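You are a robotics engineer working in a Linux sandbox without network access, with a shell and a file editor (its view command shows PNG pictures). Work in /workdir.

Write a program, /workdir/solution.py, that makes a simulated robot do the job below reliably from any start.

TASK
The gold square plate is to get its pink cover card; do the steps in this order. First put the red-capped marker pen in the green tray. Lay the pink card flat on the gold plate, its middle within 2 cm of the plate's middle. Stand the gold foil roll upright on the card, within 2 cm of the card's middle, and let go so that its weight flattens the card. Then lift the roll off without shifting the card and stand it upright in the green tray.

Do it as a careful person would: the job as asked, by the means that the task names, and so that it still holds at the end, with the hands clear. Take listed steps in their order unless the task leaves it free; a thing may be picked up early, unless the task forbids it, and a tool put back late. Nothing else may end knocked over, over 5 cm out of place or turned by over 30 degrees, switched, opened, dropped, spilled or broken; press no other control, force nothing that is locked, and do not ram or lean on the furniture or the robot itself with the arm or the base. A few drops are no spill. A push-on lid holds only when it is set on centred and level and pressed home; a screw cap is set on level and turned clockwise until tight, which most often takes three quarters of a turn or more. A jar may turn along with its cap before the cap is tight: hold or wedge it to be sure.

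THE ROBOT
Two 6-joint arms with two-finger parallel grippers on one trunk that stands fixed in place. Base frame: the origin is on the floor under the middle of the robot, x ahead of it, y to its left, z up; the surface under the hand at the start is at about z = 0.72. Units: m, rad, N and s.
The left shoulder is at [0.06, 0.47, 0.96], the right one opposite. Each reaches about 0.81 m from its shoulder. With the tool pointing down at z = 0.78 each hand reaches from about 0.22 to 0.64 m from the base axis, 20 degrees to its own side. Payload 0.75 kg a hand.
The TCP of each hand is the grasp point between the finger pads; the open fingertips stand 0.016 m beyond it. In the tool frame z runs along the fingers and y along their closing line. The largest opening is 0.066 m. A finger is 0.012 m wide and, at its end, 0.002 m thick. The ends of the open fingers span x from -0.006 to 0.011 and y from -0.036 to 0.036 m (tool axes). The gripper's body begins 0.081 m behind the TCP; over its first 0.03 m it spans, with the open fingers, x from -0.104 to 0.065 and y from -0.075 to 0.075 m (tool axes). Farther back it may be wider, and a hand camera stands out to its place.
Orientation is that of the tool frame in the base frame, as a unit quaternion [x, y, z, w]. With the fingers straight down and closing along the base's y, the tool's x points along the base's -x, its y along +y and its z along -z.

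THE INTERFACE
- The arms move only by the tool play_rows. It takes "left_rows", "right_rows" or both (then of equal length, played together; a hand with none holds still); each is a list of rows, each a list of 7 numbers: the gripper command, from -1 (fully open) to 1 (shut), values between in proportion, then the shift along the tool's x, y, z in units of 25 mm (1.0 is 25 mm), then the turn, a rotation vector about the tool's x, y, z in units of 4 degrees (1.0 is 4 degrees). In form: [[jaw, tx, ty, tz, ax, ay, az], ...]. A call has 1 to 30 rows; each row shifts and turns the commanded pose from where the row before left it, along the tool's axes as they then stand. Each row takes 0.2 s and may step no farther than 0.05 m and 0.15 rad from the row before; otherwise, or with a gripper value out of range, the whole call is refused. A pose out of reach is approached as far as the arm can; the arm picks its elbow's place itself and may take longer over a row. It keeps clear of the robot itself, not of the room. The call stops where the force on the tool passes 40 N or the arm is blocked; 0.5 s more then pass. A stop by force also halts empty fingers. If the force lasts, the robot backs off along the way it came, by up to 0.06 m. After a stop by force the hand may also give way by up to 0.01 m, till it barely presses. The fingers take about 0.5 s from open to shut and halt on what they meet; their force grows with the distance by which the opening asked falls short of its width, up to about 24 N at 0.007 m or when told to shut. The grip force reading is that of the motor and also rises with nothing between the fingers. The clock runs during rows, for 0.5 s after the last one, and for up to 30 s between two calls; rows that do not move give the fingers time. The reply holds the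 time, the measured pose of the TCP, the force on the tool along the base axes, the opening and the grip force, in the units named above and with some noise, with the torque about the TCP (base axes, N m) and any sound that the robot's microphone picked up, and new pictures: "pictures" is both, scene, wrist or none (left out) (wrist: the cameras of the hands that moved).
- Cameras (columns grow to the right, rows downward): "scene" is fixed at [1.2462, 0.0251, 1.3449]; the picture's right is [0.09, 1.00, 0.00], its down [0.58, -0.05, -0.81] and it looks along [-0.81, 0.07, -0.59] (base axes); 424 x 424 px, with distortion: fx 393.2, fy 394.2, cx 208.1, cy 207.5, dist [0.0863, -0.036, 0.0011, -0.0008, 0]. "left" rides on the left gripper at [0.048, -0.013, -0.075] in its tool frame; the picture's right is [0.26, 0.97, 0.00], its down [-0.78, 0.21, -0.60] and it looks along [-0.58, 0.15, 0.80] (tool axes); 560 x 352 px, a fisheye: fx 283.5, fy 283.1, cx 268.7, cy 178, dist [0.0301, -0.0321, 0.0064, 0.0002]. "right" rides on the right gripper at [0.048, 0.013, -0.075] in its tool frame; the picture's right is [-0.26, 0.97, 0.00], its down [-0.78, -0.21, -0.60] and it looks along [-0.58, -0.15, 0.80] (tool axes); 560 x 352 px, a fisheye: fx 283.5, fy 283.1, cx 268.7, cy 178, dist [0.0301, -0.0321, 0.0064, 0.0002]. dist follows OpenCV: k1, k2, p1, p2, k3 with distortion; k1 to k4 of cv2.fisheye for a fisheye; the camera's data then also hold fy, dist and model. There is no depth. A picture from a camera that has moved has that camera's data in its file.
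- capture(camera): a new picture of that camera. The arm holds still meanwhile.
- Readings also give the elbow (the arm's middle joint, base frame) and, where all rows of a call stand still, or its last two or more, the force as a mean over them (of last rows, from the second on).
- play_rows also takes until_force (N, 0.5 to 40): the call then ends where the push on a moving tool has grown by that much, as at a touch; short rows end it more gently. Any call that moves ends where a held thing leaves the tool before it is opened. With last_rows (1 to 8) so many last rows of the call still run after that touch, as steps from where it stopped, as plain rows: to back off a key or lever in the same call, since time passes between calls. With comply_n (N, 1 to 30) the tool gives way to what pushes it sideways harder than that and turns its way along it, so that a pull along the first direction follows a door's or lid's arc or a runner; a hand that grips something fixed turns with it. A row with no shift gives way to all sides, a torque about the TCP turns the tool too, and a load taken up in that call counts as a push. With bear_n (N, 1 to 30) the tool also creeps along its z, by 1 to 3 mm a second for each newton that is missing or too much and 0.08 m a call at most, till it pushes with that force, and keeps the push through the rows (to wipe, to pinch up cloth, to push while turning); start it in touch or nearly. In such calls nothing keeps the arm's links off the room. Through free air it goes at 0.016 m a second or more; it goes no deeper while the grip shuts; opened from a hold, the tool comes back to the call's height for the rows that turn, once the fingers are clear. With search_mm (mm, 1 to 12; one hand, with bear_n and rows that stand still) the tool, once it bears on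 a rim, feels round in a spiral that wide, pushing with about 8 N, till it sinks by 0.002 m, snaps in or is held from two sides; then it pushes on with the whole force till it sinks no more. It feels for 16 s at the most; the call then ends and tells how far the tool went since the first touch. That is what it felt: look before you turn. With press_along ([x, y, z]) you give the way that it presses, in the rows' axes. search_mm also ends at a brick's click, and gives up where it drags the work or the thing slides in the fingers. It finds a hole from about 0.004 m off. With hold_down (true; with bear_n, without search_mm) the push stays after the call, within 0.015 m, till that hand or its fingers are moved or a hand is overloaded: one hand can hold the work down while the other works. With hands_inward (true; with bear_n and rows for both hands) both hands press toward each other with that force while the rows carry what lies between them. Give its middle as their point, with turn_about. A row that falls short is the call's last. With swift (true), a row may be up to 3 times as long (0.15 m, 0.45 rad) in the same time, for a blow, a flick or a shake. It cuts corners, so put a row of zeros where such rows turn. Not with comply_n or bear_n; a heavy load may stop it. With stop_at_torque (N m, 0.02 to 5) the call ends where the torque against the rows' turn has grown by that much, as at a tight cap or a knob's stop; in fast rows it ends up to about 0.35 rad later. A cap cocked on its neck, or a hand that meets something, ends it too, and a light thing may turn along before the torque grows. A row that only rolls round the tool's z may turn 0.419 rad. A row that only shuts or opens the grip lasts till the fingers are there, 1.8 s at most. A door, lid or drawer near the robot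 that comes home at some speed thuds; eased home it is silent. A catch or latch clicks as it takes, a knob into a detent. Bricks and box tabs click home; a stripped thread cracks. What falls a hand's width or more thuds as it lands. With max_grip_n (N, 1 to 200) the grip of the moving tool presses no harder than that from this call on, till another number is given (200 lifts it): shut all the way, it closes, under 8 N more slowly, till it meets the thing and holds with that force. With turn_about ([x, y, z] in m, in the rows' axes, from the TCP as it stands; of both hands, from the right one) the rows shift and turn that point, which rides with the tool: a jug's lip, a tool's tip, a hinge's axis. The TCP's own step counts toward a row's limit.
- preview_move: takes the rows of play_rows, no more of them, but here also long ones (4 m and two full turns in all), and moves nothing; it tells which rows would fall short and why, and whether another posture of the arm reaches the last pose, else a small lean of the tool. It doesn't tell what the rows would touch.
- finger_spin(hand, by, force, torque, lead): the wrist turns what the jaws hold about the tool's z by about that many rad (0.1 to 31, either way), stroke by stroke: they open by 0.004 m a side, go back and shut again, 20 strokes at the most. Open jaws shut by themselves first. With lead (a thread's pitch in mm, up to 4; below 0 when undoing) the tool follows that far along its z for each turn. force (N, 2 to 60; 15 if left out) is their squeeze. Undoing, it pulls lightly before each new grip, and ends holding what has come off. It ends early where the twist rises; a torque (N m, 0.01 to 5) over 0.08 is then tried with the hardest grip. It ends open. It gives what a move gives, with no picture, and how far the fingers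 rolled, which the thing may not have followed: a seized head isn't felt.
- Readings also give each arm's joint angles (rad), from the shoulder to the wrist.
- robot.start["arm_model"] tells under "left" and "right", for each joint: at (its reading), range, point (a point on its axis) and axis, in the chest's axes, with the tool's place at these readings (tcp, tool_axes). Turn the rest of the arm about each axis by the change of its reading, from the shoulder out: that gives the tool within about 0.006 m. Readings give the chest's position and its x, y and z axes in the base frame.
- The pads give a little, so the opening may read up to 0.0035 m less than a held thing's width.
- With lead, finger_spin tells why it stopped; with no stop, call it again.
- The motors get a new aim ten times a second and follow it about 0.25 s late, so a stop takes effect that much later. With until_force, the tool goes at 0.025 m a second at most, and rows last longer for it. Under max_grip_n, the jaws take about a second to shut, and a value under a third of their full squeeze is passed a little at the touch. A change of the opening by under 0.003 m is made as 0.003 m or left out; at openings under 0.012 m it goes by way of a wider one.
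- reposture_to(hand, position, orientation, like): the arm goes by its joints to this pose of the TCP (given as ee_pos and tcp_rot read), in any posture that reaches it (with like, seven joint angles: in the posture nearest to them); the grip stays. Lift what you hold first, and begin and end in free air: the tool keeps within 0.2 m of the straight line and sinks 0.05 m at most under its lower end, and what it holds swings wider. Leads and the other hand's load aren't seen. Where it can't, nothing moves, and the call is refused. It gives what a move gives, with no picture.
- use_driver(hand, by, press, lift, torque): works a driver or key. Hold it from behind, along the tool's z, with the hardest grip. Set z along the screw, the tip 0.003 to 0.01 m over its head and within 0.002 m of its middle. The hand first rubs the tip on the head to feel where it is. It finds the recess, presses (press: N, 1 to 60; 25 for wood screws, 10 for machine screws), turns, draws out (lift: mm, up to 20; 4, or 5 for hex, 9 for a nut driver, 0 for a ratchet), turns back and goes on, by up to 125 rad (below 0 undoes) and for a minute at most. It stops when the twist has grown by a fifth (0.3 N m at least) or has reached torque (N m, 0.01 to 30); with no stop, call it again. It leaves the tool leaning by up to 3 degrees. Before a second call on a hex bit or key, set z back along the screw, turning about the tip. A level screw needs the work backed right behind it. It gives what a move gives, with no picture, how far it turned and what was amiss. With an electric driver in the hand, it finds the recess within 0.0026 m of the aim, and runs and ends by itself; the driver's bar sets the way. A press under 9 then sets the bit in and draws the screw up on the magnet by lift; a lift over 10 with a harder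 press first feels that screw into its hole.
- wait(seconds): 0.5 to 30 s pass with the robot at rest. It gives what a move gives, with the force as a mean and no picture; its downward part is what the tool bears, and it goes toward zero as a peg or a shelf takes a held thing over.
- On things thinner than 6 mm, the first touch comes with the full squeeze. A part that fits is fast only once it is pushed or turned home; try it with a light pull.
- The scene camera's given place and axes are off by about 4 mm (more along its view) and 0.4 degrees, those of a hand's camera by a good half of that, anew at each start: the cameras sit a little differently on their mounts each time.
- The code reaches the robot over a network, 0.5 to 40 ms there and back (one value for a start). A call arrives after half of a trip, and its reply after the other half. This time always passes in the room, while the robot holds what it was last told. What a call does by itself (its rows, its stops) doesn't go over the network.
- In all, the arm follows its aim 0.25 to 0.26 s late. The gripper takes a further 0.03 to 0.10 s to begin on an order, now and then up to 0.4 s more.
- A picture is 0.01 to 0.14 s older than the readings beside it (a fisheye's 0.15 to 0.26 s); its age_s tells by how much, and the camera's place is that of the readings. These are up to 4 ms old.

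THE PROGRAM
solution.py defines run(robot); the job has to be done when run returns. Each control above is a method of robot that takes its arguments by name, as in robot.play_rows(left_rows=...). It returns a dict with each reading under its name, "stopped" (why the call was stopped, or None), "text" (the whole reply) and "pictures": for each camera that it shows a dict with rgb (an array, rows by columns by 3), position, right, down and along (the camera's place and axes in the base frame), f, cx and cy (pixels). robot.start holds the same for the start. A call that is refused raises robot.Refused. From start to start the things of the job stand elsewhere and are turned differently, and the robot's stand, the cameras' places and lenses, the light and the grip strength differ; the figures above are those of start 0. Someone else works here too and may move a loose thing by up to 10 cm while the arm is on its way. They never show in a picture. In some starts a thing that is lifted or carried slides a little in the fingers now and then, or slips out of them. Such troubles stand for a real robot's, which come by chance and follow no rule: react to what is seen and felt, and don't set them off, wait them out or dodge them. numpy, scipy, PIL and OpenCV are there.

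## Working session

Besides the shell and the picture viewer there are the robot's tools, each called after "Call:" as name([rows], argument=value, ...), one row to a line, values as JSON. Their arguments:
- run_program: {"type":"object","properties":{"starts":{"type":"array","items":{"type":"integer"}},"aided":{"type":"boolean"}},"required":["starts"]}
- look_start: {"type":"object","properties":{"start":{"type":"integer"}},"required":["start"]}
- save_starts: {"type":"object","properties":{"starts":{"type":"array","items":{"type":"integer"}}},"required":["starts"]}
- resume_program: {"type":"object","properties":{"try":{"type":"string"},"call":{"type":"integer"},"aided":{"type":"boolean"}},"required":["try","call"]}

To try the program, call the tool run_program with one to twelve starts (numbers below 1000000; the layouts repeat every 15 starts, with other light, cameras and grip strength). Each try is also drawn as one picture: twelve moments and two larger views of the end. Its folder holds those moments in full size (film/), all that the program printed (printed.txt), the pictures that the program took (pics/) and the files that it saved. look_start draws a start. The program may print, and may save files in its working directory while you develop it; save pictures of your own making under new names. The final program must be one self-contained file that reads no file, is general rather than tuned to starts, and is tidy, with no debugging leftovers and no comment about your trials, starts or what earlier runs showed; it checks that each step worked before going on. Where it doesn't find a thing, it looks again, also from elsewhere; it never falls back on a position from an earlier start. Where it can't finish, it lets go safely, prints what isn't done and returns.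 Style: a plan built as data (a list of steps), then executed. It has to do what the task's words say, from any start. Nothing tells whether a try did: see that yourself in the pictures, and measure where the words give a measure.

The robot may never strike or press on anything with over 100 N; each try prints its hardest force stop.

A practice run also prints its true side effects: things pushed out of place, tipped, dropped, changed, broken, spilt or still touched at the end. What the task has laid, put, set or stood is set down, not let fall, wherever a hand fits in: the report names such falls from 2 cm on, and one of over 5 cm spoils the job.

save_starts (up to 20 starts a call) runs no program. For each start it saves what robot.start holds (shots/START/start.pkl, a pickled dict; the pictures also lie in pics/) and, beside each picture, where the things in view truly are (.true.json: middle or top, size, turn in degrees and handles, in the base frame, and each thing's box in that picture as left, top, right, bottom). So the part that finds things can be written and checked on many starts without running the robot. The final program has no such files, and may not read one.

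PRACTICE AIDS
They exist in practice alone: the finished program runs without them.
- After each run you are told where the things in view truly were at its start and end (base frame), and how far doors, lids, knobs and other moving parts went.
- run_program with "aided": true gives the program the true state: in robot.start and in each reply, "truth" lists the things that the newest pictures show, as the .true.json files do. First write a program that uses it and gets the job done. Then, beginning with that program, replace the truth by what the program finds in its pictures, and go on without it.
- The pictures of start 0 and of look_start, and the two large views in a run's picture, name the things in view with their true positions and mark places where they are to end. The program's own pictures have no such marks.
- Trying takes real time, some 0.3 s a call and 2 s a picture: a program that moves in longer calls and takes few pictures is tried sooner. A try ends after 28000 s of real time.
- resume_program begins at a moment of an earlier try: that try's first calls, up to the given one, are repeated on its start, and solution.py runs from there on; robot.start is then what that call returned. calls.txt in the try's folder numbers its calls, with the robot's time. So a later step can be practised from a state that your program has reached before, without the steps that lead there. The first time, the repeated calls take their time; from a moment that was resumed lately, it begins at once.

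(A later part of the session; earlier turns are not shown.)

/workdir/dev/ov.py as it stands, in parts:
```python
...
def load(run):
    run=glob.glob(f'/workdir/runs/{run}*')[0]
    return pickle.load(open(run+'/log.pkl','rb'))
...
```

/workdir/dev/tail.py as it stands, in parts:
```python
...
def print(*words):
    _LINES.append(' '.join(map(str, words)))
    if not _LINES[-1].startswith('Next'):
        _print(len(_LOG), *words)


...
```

```bash
cd /workdir && cat src/e_job.py
```

```text
# ---------------------------------------------------------------- seeing and handling the things

# inside, gripped: the thing's pose in the tool frame as last seen, and as the jaws closed; place: where it is to go.
Load = namedtuple('Load', 'arm name inside gripped place')
# So many more edge points must bear out a long slide in the fingers before it is believed.
SLIDE_COST = 15
# What it costs, in the planner's measure, to set a thing down on the way and grip it anew.
RELAY_COST = 3


class Job:
    """The two arms, the model of the table, and what is in hand."""

    def __init__(self, robot):
        self.robot, self.arms = robot, [Arm(robot, side) for side in ('left', 'right')]
        self.things, self.doubtful, self.load = {}, set(SHAPES), None
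        self.footprints, self.busy = np.zeros((0, 3)), True

    def other(self, arm):
        return self.arms[arm is self.arms[0]]

    # ---- looking

    def scene_view(self):
        picture = self.robot.capture(camera='scene')['pictures']['scene']
        return View(picture, picture_pose(picture), [body for arm in self.arms for body in arm.bodies()])

    def hand_view(self, arm):
        picture = self.robot.capture(camera=arm.side)['pictures'][arm.side]
        arm.find_mount(picture)
        return View(picture, arm.pose @ arm.mount, arm.bodies()[:4] + self.other(arm).bodies(), arm.mount)

    def track(self, name, views):
        """Whether a resting thing shows near where it was or, if it does not look right there, anywhere else."""
        old, amiss = self.things.get(name), False
        raised = old and on_roll(name, old)
        for view in views if old else ():
            pose, share, match = rested(view, name, old, self.things, ROLL_TOP if raised else None)
            if share > 0.2 and match > 0.65:
                self.things[name] = old if view.mount and pose.near(old, 0.02, deg(15)) else pose
                return True
            amiss |= view.mount is None and self.question(name, view, self.things)
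        things = {other: pose for other, pose in self.things.items() if not (raised and other == 'roll')}
        for view in views if name in self.doubtful else views[:int(amiss)]:
            pose = search(view, name, things)
            if pose:
                share, match = views[0].evidence(name, {**self.things, name: pose})
                if share < 0.4 or match > 0.2:
                    self.things[name] = pose
                    return True
        return False

    def question(self, name, view, poses):
        """Whether a thing's place is in sight; it is put in doubt if the thing is not there."""
        share, match = view.evidence(name, poses)
        if share > 0.4 and match < 0.3:
            self.doubtful.add(name)
        return share > 0.4

    def under_card(self, name):
        return {name, 'card'} <= set(self.things) and gap_from_above('card', self.things['card'], self.things[name].p) < 0

    def infer_hidden(self, name):
        """Whether a thing that does not show is under the card, where it is put if it has to be there."""
        card, under = self.things['card'], self.under_card(name)
        if not under and (name == 'roll' or name in self.doubtful):
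            self.things[name], under = Pose([*card.p[:2], TABLE + SHAPES[name].half[2]], card.R), True
        return under

    def look(self, arm=None):
        """Bring the model up to date from the scene camera and, given an arm, from its hand's camera too."""
        hand, doubt = arm.expected() if arm else (None, None)
        views = [self.scene_view()] + ([self.hand_view(arm)] if arm else [])
        held = self.load.name if self.load else None
        if held:
            self.things[held] = self.load.arm.pose @ self.load.inside
        seen = {name for name in SHAPES if name != held and self.track(name, views)}
        if 'card' in seen:
            bearer = 'roll' if on_roll('card', self.things['card']) else 'plate'
            if bearer not in seen | {held} and self.infer_hidden(bearer):
                seen.add(bearer)
        if arm:
            poses = self.locate(arm, hand, doubt, views, held)
            for name in set(self.things) - seen - {held}:
                self.question(name, views[1], poses)
            self.things.update({name: poses[name] for name in self.things if name in seen or name == held})
            if held:
                self.load = self.load._replace(inside=poses['hand'].inv() @ poses[held])
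        self.doubtful -= seen
        return views[0]

    def locate(self, arm, hand, doubt, views, held):
        """Fit the hand to the things, then all together. A load has slid only if that explains the pictures better."""
        coarse, fine = (20, 15, 10, 7, 5, 4), (4, 3, 2, 1.5, 1, 1)
        resting = {name: resting_slack(name, pose, 0.006, 3) for name, pose in self.things.items()}
        if self.under_card('plate'):
            resting['plate'] = resting['plate'] / 30
        downhill, trials = np.r_[unit(-hand.R[2] * [1, 0, 1]), 0, 0, 0], []
        for drop in (0, 0.01, 0.02, 0.03) if held else (0,):
            prior, slacks = {**self.things, 'hand': hand}, {'hand': doubt}
            if held:
                prior[held] = prior[held].moved(drop * hand.R @ downhill[:3])
            starts = [fit(views, prior, slacks, coarse, held).poses]
            if held:
                slacks[held] = np.diag(HANDLING[held].slide ** 2) + 0.003 ** 2 * np.outer(downhill, downhill)
                starts.append(fit(views, prior, slacks, coarse, held, starts[0]).poses)
            fits = [fit(views, prior, {**resting, **slacks}, fine, held, start) for start in starts]
            trials += [(found.score - SLIDE_COST * (drop > 0), found) for found in fits]
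        _, best = max(trials, key=lambda trial: trial[0])
        if not arm.correct(best.poses['hand'], best.slacks['hand']):
            raise Trouble(f'the {arm.side} hand does not see the things where they should be')
        return best.poses

    def take_stock(self):
        """Draw the arms back and look; while a thing's place is in doubt, look again from elsewhere."""
        for arm in self.arms:
            self.perch(arm, 0)
        self.busy = clutter(self.look(), self.things, self.busy)
        for turn, arm in itertools.product(deg([-35, 0, -65, 35]), self.arms):
            if self.doubtful:
                self.perch(arm, turn)
                self.look(arm)
                self.perch(arm, 0)
        if self.doubtful:
            raise Trouble('not found: ' + ', '.join(self.doubtful))
        points = np.vstack([pose.place(BODY[name]) for name, pose in self.things.items()])
        self.footprints = np.vstack([self.footprints, points[points[:, 2] < TABLE + 0.012]])

    # ---- moving about

    def travel(self, arm, pose, branch):
        goal, things, load = arm.solve(pose, branch), self.things, np.zeros((0, 3))
        if not np.isfinite(goal).all():
            raise Trouble(f'the {arm.side} arm does not reach that far')
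        if self.load:
            things = {name: pose for name, pose in things.items() if name != self.load.name}
            load = self.load.inside.place(SURFACE[self.load.name])
        arm.sweep(choose_path(arm, goal, things, load))

    def perch(self, arm, turn):
        """Draw an arm back above its stand, turned outward by that much, its camera overlooking the table."""
        heading = turn * np.sign(arm.shoulder[1])
        spot = arm.shoulder * [1, 1, 0] + rot_z(heading) @ [0.25, 0, 1.0]
        pose = Pose(spot, pointing(heading, np.pi / 2))
        if not pose.near(arm.pose, 0.05, deg(15)):
            self.travel(arm, pose, 1)
        arm.set_opening(OPEN)

    def spare_place(self, taker=None):
        return partial(within_reach_of, taker, self.footprints, TABLE_SPOTS[self.busy])

    # ---- taking and setting down

    def carry(self, name, place):
        """Take a thing to its place or, where that is hard, to a spot from which an arm can take it on with ease."""
        route = min((choose_route(arm, name, place, self.things) for arm in self.arms), key=lambda route: route.cost)
        cost = route.cost
        for arm, taker in itertools.product(self.arms, self.arms) if cost > RELAY_COST + 1 and name != 'card' else ():
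            first = choose_route(arm, name, self.spare_place(taker), self.things)
            if first.cost + RELAY_COST < cost:
                second = choose_route(taker, name, place, {**self.things, name: first.rest})
                if first.cost + RELAY_COST + second.cost < cost:
                    route, cost = first, first.cost + RELAY_COST + second.cost
        if route is NO_ROUTE:
            raise Trouble(f'no way to take the {name} to its place')
        self.pick(name, route)
        self.put(route.place)

    def lay(self, name, place):
        """Carry the card from the top of the roll; one that lies askew is cleared of the roll and slid home."""
        card, roll = self.things[name], self.things['roll']
        if on_roll(name, card):
            self.carry(name, place)
        elif gap_from_above(name, card, roll.p) < 0.04:
            self.carry('roll', self.spare_place())
        else:
            self.slide_card()

    def slide_card(self):
        """Set the shut fingertips on the card and draw it to the plate's middle, in a few strokes if need be."""
        route = min((choose_slide(arm, self.things) for arm in self.arms), key=lambda route: route.cost)
        if route is NO_ROUTE:
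            raise Trouble('no way to slide the card')
        arm, R, press = route.arm, route.grip.R, -0.008 * UP
        self.travel(arm, route.grip.moved(APPROACH * UP), route.branch)
        for _ in range(3):
            self.look(arm)
            start, end = (Pose(spot - R @ TIP, R) for spot in slide_ends(self.things))
            if 'card' in self.doubtful or apart(start.p, end.p) < 0.007:
                return
            arm.set_opening(0.0)
            arm.move(start.moved(0.015 * UP), step=0.01, within=0.003)
            self.things['card'] = self.things['card'].moved(end.p - start.p)
            self.doubtful.add('card')
            arm.move(end.moved(APPROACH * UP), step=0.005, free=False, via=[start.moved(press), end.moved(press)])

    def pick(self, name, route):
        arm, approach = route.arm, route.grip @ Pose([0, 0, -APPROACH])
        self.travel(arm, approach, route.branch)
        try:
            self.grip(name, route)
        except Trouble:
            arm.set_opening(HANDLING[name].opening)
            arm.move(approach)
            raise
        arm.move(arm.pose.moved(HOVER * UP), step=0.01, within=0.012)
        self.check_load()
        if name != 'card' and not self.load.inside.near(self.load.gripped, 0.014, deg(20)):
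            self.set_down_below()
            raise Trouble(f'the {name} has slid in the fingers and is to be gripped anew')

    def grip(self, name, route):
        """Close in on a thing by stages, looking before each, and shut the jaws on it."""
        arm, hold = route.arm, self.things[name].inv() @ route.grip
        for distance, within in ((APPROACH, 0.008), (0.045, 0.003), (0.0, 0.002), (0.0, 0.002)):
            self.look(arm)
            grip = self.things[name] @ hold
            if name in self.doubtful or not grip.near(route.grip, 0.02, deg(12)):
                raise Trouble(f'the {name} is no longer where it was')
            pose = grip @ Pose([0, 0, -distance])
            if not pose.near(arm.pose, within, deg(4)):
                arm.move(pose, step=0.01, within=within, opening=HANDLING[name].opening, free=distance > 0)
        inside = seated(name, arm.pose.inv() @ self.things[name])
        arm.set_opening(0.0, rows=3)
        if not holds(arm, name):
            raise Trouble(f'the fingers did not get hold of the {name}')
        self.load = Load(arm, name, inside, inside, route.place)
        self.doubtful.add(name)
        arm.burden(HANDLING[name].heft)

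    def check_load(self):
        if not holds(self.load.arm, self.load.name):
            raise Trouble(f'the {self.load.name} has slipped out')
        self.look(self.load.arm)

    def aim_release(self, place, inertia):
        """The hand's pose at which the load rests on its place."""
        arm, name, inside, *_ = self.load
        targets = HANDLING[name].attitudes(*place(self.things, name, arm), things=self.things)
        release, _ = choose_release(arm, arm.branch, arm.q, name, inside, targets, self.things, inertia=inertia)
        if release is None:
            raise Trouble(f'the {name} cannot be set down there as it is held')
        return release

    def put(self, place):
        """Carry the load to just over its place, aim again from there, and set it down."""
        arm, release = self.load.arm, self.aim_release(place, 0.25)
        for _ in range(5):
            self.travel(arm, release.moved(HOVER * UP), arm.branch)
            self.check_load()
            release = self.aim_release(place, 4.0)
            if release.moved(HOVER * UP).near(arm.pose, 0.015, deg(10)):
                return self.set_down(release)
        raise Trouble(f'the place for the {self.load.name} does not stay put')

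    def set_down(self, release):
        """Lower the load till it is borne, which is early if the soft arm stays above its aim, and let go."""
        arm, name, *_ = self.load
        above = release.moved(0.012 * UP)
        if arm.pose.p[2] > above.p[2]:
            arm.move(above, step=0.008, within=0.002)
        if arm.pose.p[2] < above.p[2] + 0.005:
            arm.move(release.moved(-HANDLING[name].press * UP), step=0.004, free=False)
        if arm.pose.p[2] > release.p[2] + 0.008:
            arm.relax()
        self.let_go()

    def set_down_below(self):
        arm, name, inside, *_ = self.load
        pose = arm.pose @ inside
        self.set_down(arm.pose.moved((support(name, pose.p, self.things) - span(name, pose)[0]) * UP))

    def let_go(self):
        """Open as far as the fingertips stay clear, draw the hand back, and see how the thing has come to rest."""
        arm, name, inside, *_ = self.load
        floor = support(name, (arm.pose @ inside).p, self.things)
        openings = np.linspace(min(arm.width + 0.012, OPEN), HANDLING[name].opening, 20)
        clear = [opening for opening in openings if arm.pose.place(finger_points(opening))[:, 2].min() > floor + 0.004]
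        arm.set_opening(max(clear, default=openings[0]), rows=4)
        self.forget_load()
        arm.move(backed_off(name, arm.pose, 0.065), step=0.008)
        self.look(arm)

    def forget_load(self):
        """From now on the load is looked for where it comes to rest under the hand."""
        arm, name, inside, *_ = self.load
        pose = arm.pose @ inside
        pose = Pose(pose.p, rot_z(0 if name == 'roll' else pose.yaw))
        self.things[name], self.load = set_on(support(name, pose.p, self.things), name, pose), None
        arm.unburden()

    def unload(self):
        """After trouble, set down what is still in hand: on its place, on empty table, or else right where it is."""
        if not self.load:
            return
        arm, name, *_, place = self.load
        for way_out in [partial(self.put, place)] * 3 + [partial(self.put, self.spare_place()), self.set_down_below,
                                                         self.let_go]:
            try:
                if self.load and holds(arm, name):
                    way_out()
                elif self.load:
                    self.forget_load()
                    arm.set_opening(0.012)
                    arm.relax()
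            except Trouble as trouble:
                print(trouble)


def holds(arm, name):
    least, most = HANDLING[name].widths
    return arm.opening == 0 and least < arm.width < most


# ---------------------------------------------------------------- the plan

def is_in_tray(name, things):
    ends = things[name].place(np.outer([-1, 1], SHAPES[name].half * np.eye(3)[AXIS[name]]))
    return in_tray(things, ends).all() and (name != 'roll' or upright(things[name]))


def is_centred_on(bearer, name, things):
    pose, below = things[name], things[bearer]
    return apart(pose.p, below.p) < 0.016 and abs(span(name, pose)[0] - span(bearer, below)[1]) < 0.005 and upright(pose)


# lasts: whether the step's result has to hold to the end.
Step = namedtuple('Step', 'words action thing place is_done lasts')
PLAN = [
    Step('put the marker pen in the tray', Job.carry, 'pen', inside_tray, is_in_tray, lasts=True),
    Step('lay the card on the plate', Job.lay, 'card',
         partial(on_middle_of, 'plate'), partial(is_centred_on, 'plate'), lasts=True),
    Step('stand the roll on the card', Job.carry, 'roll',
         partial(on_middle_of, 'card'), partial(is_centred_on, 'card'), lasts=False),
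    Step('stand the roll in the tray', Job.carry, 'roll', inside_tray, is_in_tray, lasts=True),
]
ATTEMPTS = 36


def first_undone(reached, things):
    """The number of the step to do next; a lasting result that no longer holds takes the job back to its step."""
    for number, step in enumerate(PLAN):
        if (step.lasts or number >= reached) and not step.is_done(step.thing, things):
            return number
    return len(PLAN)


def run(robot):
    job, reached = Job(robot), 0
    for _ in range(ATTEMPTS):
        try:
            job.take_stock()
            reached = first_undone(reached, job.things)
            if reached == len(PLAN):
                return print('The job is done.')
            step = PLAN[reached]
            print('Next:', step.words)
            step.action(job, step.thing, step.place)
        except Trouble as trouble:
            print(trouble)
            job.unload()
    print('Not done:', '; '.join(step.words for step in PLAN[reached:]))
```

```bash
cd /workdir && cat dev/tail.py dev/ed.py dev/t_core.py dev/t_lying.py dev/seed30.txt; ls runs | tail -30
```

```text
# ================================================================ development only
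import pickle as _pickle, time as _time, traceback as _traceback
np.set_printoptions(linewidth=220, suppress=True, precision=1)
_N = {'tray': 'tray', 'card': 'lot card', 'roll': 'foil roll', 'plate': 'blanking plate', 'pen': 'marker pen'}
_LOG, _T, _STATE = [], {}, {'clock': 0.0}


class _Spy:
    def __init__(self, robot):
        self.r, self.start, self.Refused = robot, robot.start, robot.Refused

    def __getattr__(self, name):
        def call(**kw):
            reply = getattr(self.r, name)(**kw)
            _LOG.append(dict(name=name, kw=kw, reply=reply))
            _STATE['clock'] = reply.get('clock', _STATE['clock'])
            for t in reply.get('truth') or []:
                _T[t['name']] = t
            if len(_LOG) > 700:
                raise RuntimeError('too many calls')
            if reply['stopped']:
                print('   STOP', len(_LOG), reply['stopped'])
            return reply
        return call


def _wrap(cls, name, after):
    inner = getattr(cls, name)

    def outer(self, *a, **k):
        before = _time.process_time()
        try:
            return inner(self, *a, **k)
        finally:
            after(self, _time.process_time() - before, *a, **k)
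    setattr(cls, name, outer)


def _say(text):
    _LINES.append(f"  {len(_LOG):3d} {_STATE['clock']:5.1f} {text}")


_print, _LINES = print, []


def print(*words):
    _LINES.append(' '.join(map(str, words)))
    if not _LINES[-1].startswith('Next'):
        _print(len(_LOG), *words)


def _looked(job, dt, arm=None):
    _LOG[-1]['model'] = dict(things={n: (p.p, p.R) for n, p in job.things.items()}, doubtful=set(job.doubtful), load=job.load and (job.load.name, job.load.gripped.p, job.load.gripped.R),
                             arms={a.side: dict(q=a.q.copy(), error=a.error.copy(), pose=(a.pose.p, a.pose.R), mount=(a.mount.p, a.mount.R), width=a.width, doubt=a.doubt.copy()) for a in job.arms})
    out = ''
    for n, p in job.things.items():
        mark = '!' if n in job.doubtful else ''
        out += f' {n}{mark}' + (f"{((p.p - _T[_N[n]]['centre']) * 1000).round().astype(int).tolist()}".replace(' ', '') if _N[n] in _T else f'{(p.p * 1000).round().astype(int).tolist()}'.replace(' ', ''))
    if arm:
        e = arm.pose.offset(arm.chain(arm.q)[2])
        out += f' | {arm.side} off {e[:3] * 1000} {np.degrees(e[3:])} loc {arm.error[8:11] * 1000}'
    if job.load:
        e = job.load.inside.offset(job.load.gripped); n = job.load.name
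        out += f' | slid {e[:3] * 1000} {np.degrees(e[3:])}' + (f" tilt {_T[_N[n]]['tilt']}" if _N[n] in _T else '')
    _say(f'look {dt:.1f}s' + out)


def _moved(arm, dt, pose, **k):
    e = arm.pose.offset(pose)
    _say(f'move {arm.side} to {(pose.p * 1000).round()} err {e[:3] * 1000} {np.degrees(e[3:])} w {arm.width * 1000:.1f}/{arm.squeeze} play {(arm.play[:, 1:3] * 1000).round().ravel()}')


def _travelled(job, dt, arm, pose, branch):
    e = arm.pose.offset(pose)
    _say(f'travel {dt:.1f}s {arm.side} to {(pose.p * 1000).round()} dip {np.degrees(np.arcsin(-pose.R[2, 2])):.0f} err {e[:3] * 1000} {np.degrees(e[3:])} q {arm.q.round(2).tolist()} w {arm.width * 1000:.1f}')


_wrap(Job, 'look', _looked)
_wrap(Arm, 'move', _moved)
_wrap(Job, 'travel', _travelled)
_wrap(Arm, 'set_opening', lambda arm, dt, opening, rows=1: opening != OPEN and _say(f'jaw {opening * 1000:.0f} -> {arm.width * 1000:.1f}/{arm.squeeze}'))
_run = run


_REACHED, _first = 0, first_undone


def first_undone(reached, things):
    global _REACHED
    reached, _REACHED = max(reached, _REACHED), 0
    return _first(reached, things)


def run(robot):
    for camera in ('left', 'right'):
        if camera not in robot.start['pictures']:
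            robot.start['pictures'][camera] = robot.capture(camera=camera)['pictures'][camera]
    for t in robot.start.get('truth') or []:
        _T[t['name']] = t
    try:
        _run(_Spy(robot))
    except Exception:
        print(_traceback.format_exc())
    finally:
        open('dev.txt', 'w').write('\n'.join(_LINES) + '\n')
        _pickle.dump(dict(start=robot.start, log=_LOG), open('log.pkl', 'wb'))
def sub(p,pairs):
    p='/workdir/'+p; s=open(p).read()
    for a,b in pairs:
        assert s.count(a)==1,(p,a,s.count(a))
        s=s.replace(a,b)
    open(p,'w').write(s)
def between(p,a,b=None):
    s=open('/workdir/'+p).read(); i=s.index(a); return s[i:s.index(b,i)] if b else s[i:]
exec(open('/workdir/dev/ov.py').read().split("if __name__")[0])
np.set_printoptions(precision=2)
def feature(view, things):
    roll, camera = things['roll'], view.camera
    end = np.sign(roll.local(camera.p)[2])
    rings = roll.place(turned([(0.0405 * end, 0.005), (0.0405 * end, 0.020)]))
    facing = unit(camera.p - rings.mean(0)) @ roll.R[:, 2] * end
    uv = view.lens.pixels(camera.local(rings)).reshape(2, -1, 2)
    hid = sample((view.hidden | view.cover('roll', things)).astype(np.float32), uv).mean()
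    if facing < 0.2 or hid > 0.1: return None
    inner, outer = np.median(sample(view.rgb, uv), 1)
    return facing, hid, norm(unit(inner) - unit(outer)), inner, outer
out=[]
for run in sys.argv[1:]:
    run=os.path.basename(run)
    if not os.path.exists(f'/workdir/runs/{run}/log.pkl'): continue
    D=load(run); L=D['log']; tr=None; n=0
    for i,l in enumerate(L,1):
        for t in l['reply'].get('truth') or []:
            if t['name']=='foil roll': tr=t
        if 'model' not in l or tr is None or 'roll' not in l['model']['things'] or l['model']['load'] and l['model']['load'][0]=='roll': continue
        if l['model']['things']['card'][0][2]>0.76: continue
        n+=1
        if tr['tilt']<20 and n%3: continue
        views,things,arms,arm=rebuild(D,i)
        for v,_ in views:
            f=feature(v,things)
            if f: out.append((run,i,v.mount is not None,tr['tilt'],*f))
pickle.dump(out,open('/workdir/dev/core.pkl','wb'))
for hand in (False,True):
    pos=[o for o in out if o[2]==hand and o[3]<20 and o[4]>0.35]; d=np.array([o[6] for o in pos])
    print('hand' if hand else 'scene',len(pos),np.percentile(d,[0,1,5,25,50,100]).round(3))
    for o in sorted(pos,key=lambda o:o[6])[:8]: print('  ',o[:4],np.round(o[4:7],3),o[7],o[8])
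for o in out:
    if o[3]>=20: print(o[:4],np.round(o[4:7],3),o[7],o[8])
import sys; A,B,n=map(int,sys.argv[1:4])
exec(open('/workdir/dev/t_plan.py').read().split("if __name__")[0])
rng=np.random.default_rng(A); res=[]
for s in range(A,B):
    job=make(s); P0=dict(job.things)
    dry(job,'pen',inside_tray,False); job.things['card']=Pose(P0['plate'].p+0.0055*UP,P0['card'].R); P1=dict(job.things); busy0=job.busy
    for k in range(n):
        a,b,place=(P0['roll'].p,P0['plate'].p,PLAN[2].place) if k%2 else (P0['plate'].p,P0['tray'].p,inside_tray)
        while True:
            p=a+(b-a)*rng.random()+rng.normal(0,0.03,3); p[2]=TABLE+0.028
            pose=Pose(p,rot_z(rng.random()*np.pi)@rot_y(np.pi/2))
            if in_tray(P1,pose.place(BODY['roll'])).all(): pose=pose.moved(0.004*UP)
            if room_round('roll',pose,P1)>0.004: break
        job.things={**P1,'roll':pose}; job.busy=busy0
        t=dry(job,'roll',place,False); res.append(t)
        print(s,'tray' if place is inside_tray else 'card',(p[:2]*1000).round(),round(np.degrees(bearing(pose.R[:,2]))),'in tray' if in_tray(P1,p) else '','room',round(room_round('roll',pose,P1)*1000),t and np.round(t,1),flush=True)
print('fails',sum(r is None for r in res),'of',len(res))
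_REACHED = 3
_init = Job.__init__
def _seeded(self, robot):
    _init(self, robot)
    self.things = {'tray': Pose([0.681, -0.129, 0.7375], rot_z(deg(137))), 'card': Pose([0.615, 0.094, 0.730], rot_z(deg(-83))),
                   'roll': Pose([0.613, 0.094, 0.7725]), 'plate': Pose([0.617, 0.096, 0.7245], rot_z(deg(34))), 'pen': Pose([0.655, -0.102, 0.733], rot_z(deg(-178)))}
    self.doubtful = {'roll'}
    self.footprints = np.vstack([Pose([0.687, 0.333, 0.7615]).place(BODY['roll']), Pose([0.422, 0.134, 0.729], rot_z(deg(-124))).place(BODY['pen'])])
Job.__init__ = _seeded
017_start20
017_start22
017_start27
017_start28
017_start30
017_start31
017_start32
017_start34
017_start36
017_start39
017_start44
018_start30
019_start30
020_start30
021_start30
022_start30
023_start33
023_start35
023_start37
023_start38
023_start40
023_start41
023_start45
023_start49
023_start51
023_start55
023_start58
023_start60
024_start58
025_start58
```

```bash
cd /workdir && cat dev/ov.py dev/t_plan.py && python3 -c "
import pickle,numpy as np
np.set_printoptions(precision=2,suppress=True,linewidth=200)
out=pickle.load(open('dev/core.pkl','rb'))
for hand in (False,True):
  pos=[o for o in out if o[2]==hand and o[3]<20 and o[4]>0.4]
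  a=np.array([[o[7][2]/o[7][0],o[8][2]/o[8][0],o[7][1]/o[7][0],o[8][1]/o[8][0],o[6]] for o in pos])
  print(hand,len(a)); print(np.percentile(a,[0,1,5,25,50,75,95,100],axis=0))
for o in out:
  if o[3]>=20: print(o[:4],round(o[4],2),np.array([o[7][2]/o[7][0],o[8][2]/o[8][0],o[7][1]/o[7][0],o[8][1]/o[8][0],o[6]]),o[7],o[8])
"
```

```text
"""ov.py RUN idx... : model outlines over the pictures of the looks that ended at these calls. L=1 shows labels."""
import sys, pickle, glob, os, types
exec(''.join(open(f).read() for f in sorted(glob.glob('/workdir/src/[a-z]_*.py'))))
from PIL import Image
np.set_printoptions(linewidth=200, suppress=True, precision=1)
PAL=np.array([[0,0,0],[255,100,200],[255,200,0],[0,200,0],[255,0,0],[255,255,255]],np.uint8)
def load(run):
    run=glob.glob(f'/workdir/runs/{run}*')[0]
    return pickle.load(open(run+'/log.pkl','rb'))
def rebuild(D,i):
    """views, things, arms at look i"""
    L=D['log']; m=L[i-1]['model']; rb=types.SimpleNamespace(start=D['start'])
    arms=[Arm(rb,'left'),Arm(rb,'right')]
    for a in arms:
        d=m['arms'][a.side]; a.q,a.error,a.width,a.mount,a.doubt=d['q'],d['error'],d['width'],Pose(*d['mount']),d['doubt']; a.checked_at=a.pose
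    things={n:Pose(*p) for n,p in m['things'].items()}
    cam=L[i-1]['kw']['camera']; j=i if cam=='scene' else i-1
    pic=L[j-1]['reply']['pictures']['scene']
    views=[(View(pic,picture_pose(pic),[b for a in arms for b in a.bodies()]),pic)]; arm=None
    if cam!='scene':
        arm=arms[cam=='right']; pic=L[i-1]['reply']['pictures'][cam]
        views.append((View(pic,arm.pose@arm.mount,arm.bodies()[:4]+arms[cam=='left'].bodies(),arm.mount),pic))
    return views,things,arms,arm
def draw(v,pic,things,labels=False,k=1):
    im=(255*(pic['rgb']/255)**0.7).astype(np.uint8)
    if labels: im=np.where(v.labels[...,None]>0,PAL[v.labels],im//2)
    im=cv2.resize(im,None,fx=k,fy=k,interpolation=cv2.INTER_CUBIC if not labels else cv2.INTER_NEAREST)
    for c in cv2.findContours(v.hidden.astype(np.uint8),cv2.RETR_LIST,cv2.CHAIN_APPROX_NONE)[0]: cv2.polylines(im,[(c*k+(k-1)/2).astype(np.int32)],True,(0,0,255),1)
    cam=v.seen_from(things)
    for n in things:
        if n not in SHAPES: continue
        for c,b in SHAPES[n].parts:
            cs=silhouette(cam.local(things[n].place(b))); e=np.linspace(cs,np.roll(cs,-1,0),8,endpoint=False,axis=1).reshape(-1,3)
            if (unit(e)[:,2]>0.3).any(): cv2.polylines(im,[np.round((v.lens.pixels(e)*k+(k-1)/2)*8).astype(np.int32)],True,(0,255,255),1,cv2.LINE_AA,3)
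    return im
def tile(views,things,tag,labels=False):
    t=np.zeros((352,560+352,3),np.uint8); v,pic=views[0]
    im=draw(v,pic,things,labels,2); uv=v.lens.pixels(v.camera.local(np.array([p.p for n,p in things.items() if n in SHAPES])))*2
    c=(uv.min(0)+uv.max(0))/2; h=int(min(424,max(176,np.ptp(uv,axis=0).max()/2+90))); c=np.clip(c,h,848-h).astype(int)
    t[:,560:]=cv2.resize(im[c[1]-h:c[1]+h,c[0]-h:c[0]+h],(352,352),interpolation=cv2.INTER_AREA)
    if len(views)>1: t[:,:560]=draw(*views[1],things,labels)
    cv2.putText(t,tag,(5,20),0,0.7,(255,255,0),2); return t
def sheet(tiles,out='/workdir/pics/ov.png',per=2):
    while len(tiles)%per: tiles.append(tiles[0]*0)
    Image.fromarray(np.vstack([np.hstack(tiles[i:i+per]) for i in range(0,len(tiles),per)])).save(out)
if __name__=='__main__':
    D=load(sys.argv[1]); tiles=[]
    for i in map(int,sys.argv[2:]):
        views,things,arms,arm=rebuild(D,i)
        print(i,' | '.join(' '.join(f'{n}:{a:.2f}/{b:.2f}' for n in things for a,b in [v.evidence(n,things)] if a>0) for v,_ in views))
        tiles.append(tile(views,things,str(i),bool(os.environ.get('L'))))
    sheet(tiles,per=2 if len(tiles)>1 else 1)
"""t_plan.py A B [all]: the routes that the planner takes, from the true places."""
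import sys, pickle, json, time, types, glob
exec(''.join(open(f).read() for f in sorted(glob.glob('/workdir/src/[a-z]_*.py'))))
np.set_printoptions(linewidth=200, suppress=True, precision=2)
N={'tray':'tray','card':'lot card','roll':'foil roll','plate':'blanking plate','pen':'marker pen'}
def make(s):
    st=pickle.load(open(f'/workdir/shots/{s}/start.pkl','rb')); job=Job(types.SimpleNamespace(start=st))
    T={t['name']:t for t in json.load(open(f'/workdir/shots/{s}/pics/000_scene.true.json'))['things']}
    P=job.things={n:Pose(T[N[n]]['centre'],rot_z(deg(T[N[n]]['yaw']))) for n in N}
    pic=st['pictures']['scene']; v=View(pic,picture_pose(pic),[b for a in job.arms for b in a.bodies()]); job.busy=clutter(v,P,True)
    foot=np.vstack([P[n].place(BODY[n]) for n in P]); job.footprints=foot[foot[:,2]<TABLE+0.012]
    job.pick=lambda name,route: setattr(job,'route',route); job.put=lambda place: None
    return job
def dry(job,name,place,show=True):
    P=job.things; total=[]
    for hop in range(4):
        t0=time.time()
        try: job.carry(name,place)
        except Trouble as t: show and print('   ',t); return None
        r=job.route; relay=r.place is not place; inside=seated(name,r.grip.inv()@P[name]); rel=r.rest@inside.inv(); q=r.arm.solve(r.grip,r.branch)
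        if show: print(f'    {name:5s}{"relay" if relay else "     "} {r.arm.side:5s} {time.time()-t0:.1f}s cost {r.cost:.1f} dip {np.degrees(np.arcsin(-r.grip.R[2,2])):.0f}>{np.degrees(np.arcsin(-rel.R[2,2])):.0f}',q,r.arm.solve(rel,r.branch),r.rest.p)
        P[name]=Pose(r.rest.p,rot_z(r.rest.yaw)); total.append(r.cost)
        if name=='card': P[name]=Pose(P['plate'].p+0.0055*UP,rot_z(P[name].yaw))
        if not relay: return total
if __name__=='__main__':
    for s in range(int(sys.argv[1]),int(sys.argv[2])):
        job=make(s); print('layout',s)
        for step in PLAN: dry(job,step.thing,step.place)
False 107
[[0.48 0.1  0.77 0.68 0.04]
 [0.51 0.18 0.77 0.71 0.04]
 [0.53 0.21 0.78 0.76 0.07]
 [0.56 0.27 0.78 0.79 0.13]
 [0.57 0.31 0.79 0.81 0.18]
 [0.58 0.42 0.79 0.84 0.22]
 [0.6  0.61 0.8  0.96 0.26]
 [0.61 0.83 0.82 1.05 0.36]]
True 92
[[0.55 0.23 0.78 0.75 0.06]
 [0.55 0.23 0.78 0.77 0.07]
 [0.56 0.25 0.79 0.78 0.08]
 [0.58 0.28 0.79 0.8  0.16]
 [0.58 0.31 0.79 0.81 0.19]
 [0.59 0.36 0.8  0.83 0.21]
 [0.59 0.52 0.81 0.91 0.24]
 [0.6  1.02 0.82 1.05 0.25]]
('014_start0', 1, False, 90) 0.46 [0.18 0.22 0.78 0.79 0.03] [0.59 0.46 0.11] [0.57 0.45 0.13]
('014_start0', 2, False, 90) 0.46 [0.18 0.23 0.77 0.8  0.04] [0.59 0.46 0.1 ] [0.57 0.45 0.13]
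('014_start0', 3, False, 90) 0.46 [0.17 0.22 0.78 0.79 0.04] [0.59 0.46 0.1 ] [0.57 0.45 0.13]
('014_start0', 4, False, 90) 0.46 [0.19 0.24 0.77 0.8  0.04] [0.59 0.46 0.11] [0.57 0.45 0.13]
('014_start0', 5, False, 90) 0.45 [0.18 0.24 0.78 0.8  0.05] [0.59 0.46 0.1 ] [0.57 0.45 0.14]
('014_start0', 6, False, 90) 0.45 [0.17 0.24 0.78 0.79 0.05] [0.59 0.46 0.1 ] [0.57 0.45 0.13]
('015_start0', 1, False, 90) 0.46 [0.18 0.22 0.78 0.79 0.03] [0.59 0.46 0.11] [0.57 0.45 0.13]
('015_start0', 5, False, 90) 0.45 [0.19 0.25 0.78 0.82 0.05] [0.58 0.45 0.11] [0.57 0.47 0.14]
('015_start0', 8, False, 90) 0.45 [0.18 0.26 0.78 0.81 0.06] [0.58 0.45 0.11] [0.56 0.46 0.15]
('015_start0', 11, False, 90) 0.46 [0.17 0.25 0.77 0.81 0.06] [0.58 0.45 0.1 ] [0.58 0.47 0.14]
('015_start0', 16, False, 90) 0.46 [0.17 0.24 0.78 0.8  0.05] [0.59 0.46 0.1 ] [0.57 0.46 0.14]
('023_start58', 141, True, 90) 0.78 [0.61 0.18 0.81 0.75 0.3 ] [1.41 1.13 0.86] [0.88 0.65 0.16]
('023_start58', 144, True, 90) 0.82 [0.6  0.18 0.8  0.74 0.29] [1.51 1.21 0.9 ] [0.96 0.71 0.18]
('023_start58', 147, True, 90) 0.86 [0.61 0.18 0.8  0.72 0.3 ] [1.64 1.32 1.  ] [1.29 0.94 0.23]
('023_start58', 229, False, 90) 0.54 [0.58 0.27 0.82 0.81 0.22] [0.79 0.64 0.46] [0.69 0.56 0.19]
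('023_start58', 233, False, 90) 0.54 [0.57 0.28 0.79 0.82 0.21] [0.78 0.62 0.45] [0.7  0.58 0.2 ]
('023_start58', 242, False, 90) 0.54 [0.57 0.28 0.8  0.81 0.2 ] [0.78 0.63 0.44] [0.69 0.56 0.19]
('023_start58', 246, False, 90) 0.53 [0.56 0.38 0.8  0.87 0.13] [0.77 0.62 0.43] [0.74 0.64 0.28]
('023_start58', 248, False, 90) 0.53 [0.56 0.35 0.81 0.85 0.15] [0.76 0.61 0.43] [0.73 0.62 0.25]
('023_start58', 251, False, 90) 0.53 [0.58 0.27 0.8  0.81 0.22] [0.81 0.65 0.47] [0.72 0.58 0.19]
('023_start58', 254, False, 90) 0.53 [0.59 0.27 0.81 0.81 0.22] [0.84 0.68 0.5 ] [0.71 0.57 0.19]
('023_start58', 268, False, 180) 0.76 [0.28 0.31 0.8  0.81 0.02] [1.51 1.21 0.43] [1.5  1.21 0.47]
('023_start58', 271, False, 180) 0.76 [0.28 0.3  0.8  0.81 0.01] [1.48 1.18 0.42] [1.48 1.19 0.44]
('023_start58', 275, False, 180) 0.76 [0.21 0.27 0.77 0.78 0.04] [0.65 0.5  0.14] [0.67 0.53 0.18]
('023_start58', 275, True, 180) 0.4 [0.42 0.41 0.8  0.8  0.  ] [1.12 0.9  0.47] [1.13 0.91 0.47]
('023_start58', 278, False, 180) 0.76 [0.24 0.27 0.78 0.79 0.02] [0.74 0.58 0.18] [0.8  0.63 0.21]
('023_start58', 278, True, 180) 0.35 [0.46 0.42 0.81 0.81 0.02] [1.19 0.97 0.55] [1.14 0.92 0.48]
('023_start58', 281, False, 180) 0.76 [0.22 0.22 0.79 0.78 0.01] [0.69 0.54 0.15] [0.8  0.62 0.18]
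('023_start58', 281, True, 180) 0.24 [0.64 0.64 0.87 0.87 0.  ] [1.69 1.48 1.09] [1.68 1.46 1.07]
('023_start58', 284, False, 180) 0.76 [0.18 0.19 0.8  0.77 0.02] [0.52 0.41 0.1 ] [0.56 0.43 0.11]
('023_start58', 299, False, 180) 0.74 [0.29 0.32 0.81 0.83 0.02] [1.54 1.25 0.44] [1.53 1.27 0.49]
('023_start58', 299, True, 180) 0.41 [0.41 0.42 0.81 0.82 0.01] [1.22 0.99 0.5 ] [1.2  0.98 0.5 ]
('023_start58', 302, False, 180) 0.74 [0.29 0.31 0.81 0.82 0.02] [1.61 1.31 0.47] [1.61 1.32 0.51]
('023_start58', 305, True, 180) 0.6 [0.31 0.29 0.81 0.8  0.01] [1.33 1.07 0.41] [1.23 0.98 0.36]
('023_start58', 307, True, 180) 0.6 [0.3 0.3 0.8 0.8 0. ] [1.34 1.08 0.4 ] [1.23 0.98 0.36]
('023_start58', 310, True, 180) 0.51 [0.35 0.33 0.82 0.82 0.01] [1.36 1.11 0.48] [1.1  0.9  0.37]
('023_start58', 313, True, 180) 0.25 [0.63 0.62 0.88 0.86 0.01] [1.45 1.28 0.91] [0.94 0.81 0.58]
('023_start58', 326, False, 180) 0.74 [0.29 0.31 0.82 0.82 0.01] [1.61 1.31 0.47] [1.58 1.3  0.5 ]
('023_start58', 329, True, 180) 0.67 [0.28 0.27 0.8  0.79 0.01] [1.37 1.09 0.39] [1.26 0.99 0.34]
('023_start58', 333, True, 180) 0.63 [0.3  0.29 0.8  0.8  0.01] [1.35 1.08 0.4 ] [1.21 0.97 0.35]
('023_start58', 336, True, 180) 0.5 [0.36 0.34 0.82 0.81 0.02] [1.37 1.12 0.49] [1.11 0.89 0.38]
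('023_start58', 342, True, 180) 0.23 [0.66 0.65 0.9  0.87 0.01] [1.46 1.31 0.96] [0.94 0.82 0.61]
('024_start58', 2, False, 180) 0.74 [0.29 0.31 0.81 0.81 0.02] [1.59 1.28 0.46] [1.56 1.27 0.49]
('024_start58', 5, False, 180) 0.74 [0.28 0.38 0.81 0.81 0.07] [1.58 1.27 0.45] [1.53 1.25 0.58]
('024_start58', 7, False, 180) 0.74 [0.29 0.32 0.81 0.82 0.02] [1.58 1.28 0.46] [1.58 1.29 0.5 ]
('024_start58', 11, False, 180) 0.74 [0.29 0.36 0.81 0.82 0.05] [1.58 1.28 0.46] [1.45 1.2  0.53]
('024_start58', 11, True, 180) 0.37 [0.45 0.42 0.82 0.82 0.02] [1.18 0.97 0.53] [1.18 0.98 0.5 ]
('024_start58', 13, False, 180) 0.74 [0.28 0.37 0.81 0.82 0.06] [1.58 1.27 0.45] [1.43 1.17 0.53]
('024_start58', 13, True, 180) 0.37 [0.44 0.43 0.82 0.83 0.01] [1.2  0.99 0.53] [1.19 0.99 0.51]
('024_start58', 16, False, 180) 0.74 [0.28 0.36 0.81 0.83 0.06] [1.52 1.23 0.43] [1.38 1.15 0.5 ]
('024_start58', 16, True, 180) 0.26 [0.57 0.53 0.85 0.85 0.03] [0.97 0.82 0.55] [0.96 0.81 0.5 ]
('024_start58', 32, False, 180) 0.76 [0.21 0.31 0.78 0.82 0.08] [0.61 0.48 0.13] [0.59 0.48 0.19]
('024_start58', 32, True, 180) 0.33 [0.46 0.44 0.83 0.82 0.01] [0.79 0.65 0.37] [0.87 0.71 0.39]
('024_start58', 35, False, 180) 0.76 [0.28 0.3  0.8  0.8  0.02] [1.48 1.18 0.41] [1.48 1.19 0.45]
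('024_start58', 39, False, 180) 0.76 [0.2  0.27 0.77 0.81 0.05] [0.64 0.49 0.13] [0.63 0.51 0.17]
('024_start58', 39, True, 180) 0.4 [0.4 0.4 0.8 0.8 0. ] [0.93 0.74 0.37] [0.95 0.76 0.38]
('024_start58', 41, False, 180) 0.76 [0.21 0.27 0.78 0.79 0.04] [0.63 0.49 0.13] [0.66 0.53 0.18]
('024_start58', 41, True, 180) 0.4 [0.4  0.37 0.8  0.79 0.02] [0.95 0.75 0.38] [0.95 0.75 0.35]
('024_start58', 44, False, 180) 0.76 [0.19 0.27 0.79 0.79 0.06] [0.6  0.47 0.12] [0.63 0.5  0.17]
('024_start58', 44, True, 180) 0.26 [0.59 0.58 0.85 0.86 0.01] [1.6  1.36 0.94] [1.55 1.33 0.9 ]
('024_start58', 47, False, 180) 0.76 [0.18 0.23 0.77 0.77 0.04] [0.52 0.4  0.1 ] [0.55 0.42 0.13]
('025_start58', 2, False, 180) 0.74 [0.29 0.32 0.81 0.81 0.02] [1.59 1.29 0.46] [1.59 1.29 0.51]
('025_start58', 6, False, 180) 0.74 [0.29 0.32 0.81 0.82 0.02] [1.58 1.28 0.46] [1.53 1.25 0.49]
('025_start58', 6, True, 180) 0.54 [0.3  0.32 0.78 0.79 0.01] [0.91 0.71 0.27] [0.9  0.71 0.28]
('025_start58', 9, False, 180) 0.74 [0.28 0.33 0.81 0.82 0.04] [1.58 1.27 0.44] [1.56 1.27 0.52]
('025_start58', 9, True, 180) 0.48 [0.34 0.34 0.79 0.79 0.  ] [0.99 0.78 0.34] [0.97 0.77 0.33]
('025_start58', 12, False, 180) 0.74 [0.29 0.32 0.79 0.82 0.03] [1.48 1.18 0.42] [1.43 1.16 0.46]
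('025_start58', 12, True, 180) 0.37 [0.46 0.47 0.83 0.83 0.01] [1.85 1.54 0.85] [1.87 1.54 0.87]
('025_start58', 24, False, 180) 0.74 [0.29 0.32 0.8  0.82 0.03] [1.44 1.15 0.41] [1.43 1.17 0.45]
('025_start58', 24, True, 180) 0.65 [0.27 0.27 0.79 0.79 0.  ] [0.88 0.7  0.24] [0.91 0.71 0.24]
('025_start58', 26, False, 180) 0.74 [0.29 0.31 0.81 0.82 0.01] [1.6  1.29 0.46] [1.59 1.3  0.49]
('025_start58', 30, False, 180) 0.74 [0.29 0.32 0.81 0.81 0.02] [1.58 1.28 0.46] [1.56 1.26 0.5 ]
('025_start58', 30, True, 180) 0.5 [0.32 0.3  0.78 0.78 0.02] [0.88 0.69 0.29] [0.94 0.73 0.28]
('025_start58', 32, False, 180) 0.74 [0.28 0.32 0.8  0.8  0.03] [1.58 1.27 0.44] [1.56 1.26 0.51]
('025_start58', 32, True, 180) 0.5 [0.32 0.31 0.78 0.78 0.  ] [0.88 0.69 0.28] [0.94 0.73 0.3 ]
('025_start58', 35, False, 180) 0.74 [0.29 0.32 0.8  0.83 0.03] [1.49 1.19 0.43] [1.43 1.18 0.47]
('025_start58', 35, True, 180) 0.38 [0.45 0.46 0.83 0.83 0.01] [1.85 1.53 0.83] [1.8  1.5  0.82]
('025_start58', 55, False, 180) 0.81 [0.19 0.26 0.78 0.85 0.06] [0.6  0.47 0.12] [0.59 0.5  0.16]
('025_start58', 55, True, 180) 0.57 [0.31 0.31 0.79 0.78 0.  ] [1.14 0.9  0.35] [1.12 0.88 0.35]
('025_start58', 58, False, 180) 0.81 [0.53 0.53 0.99 0.96 0.02] [2.35 2.33 1.25] [2.32 2.23 1.24]
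```

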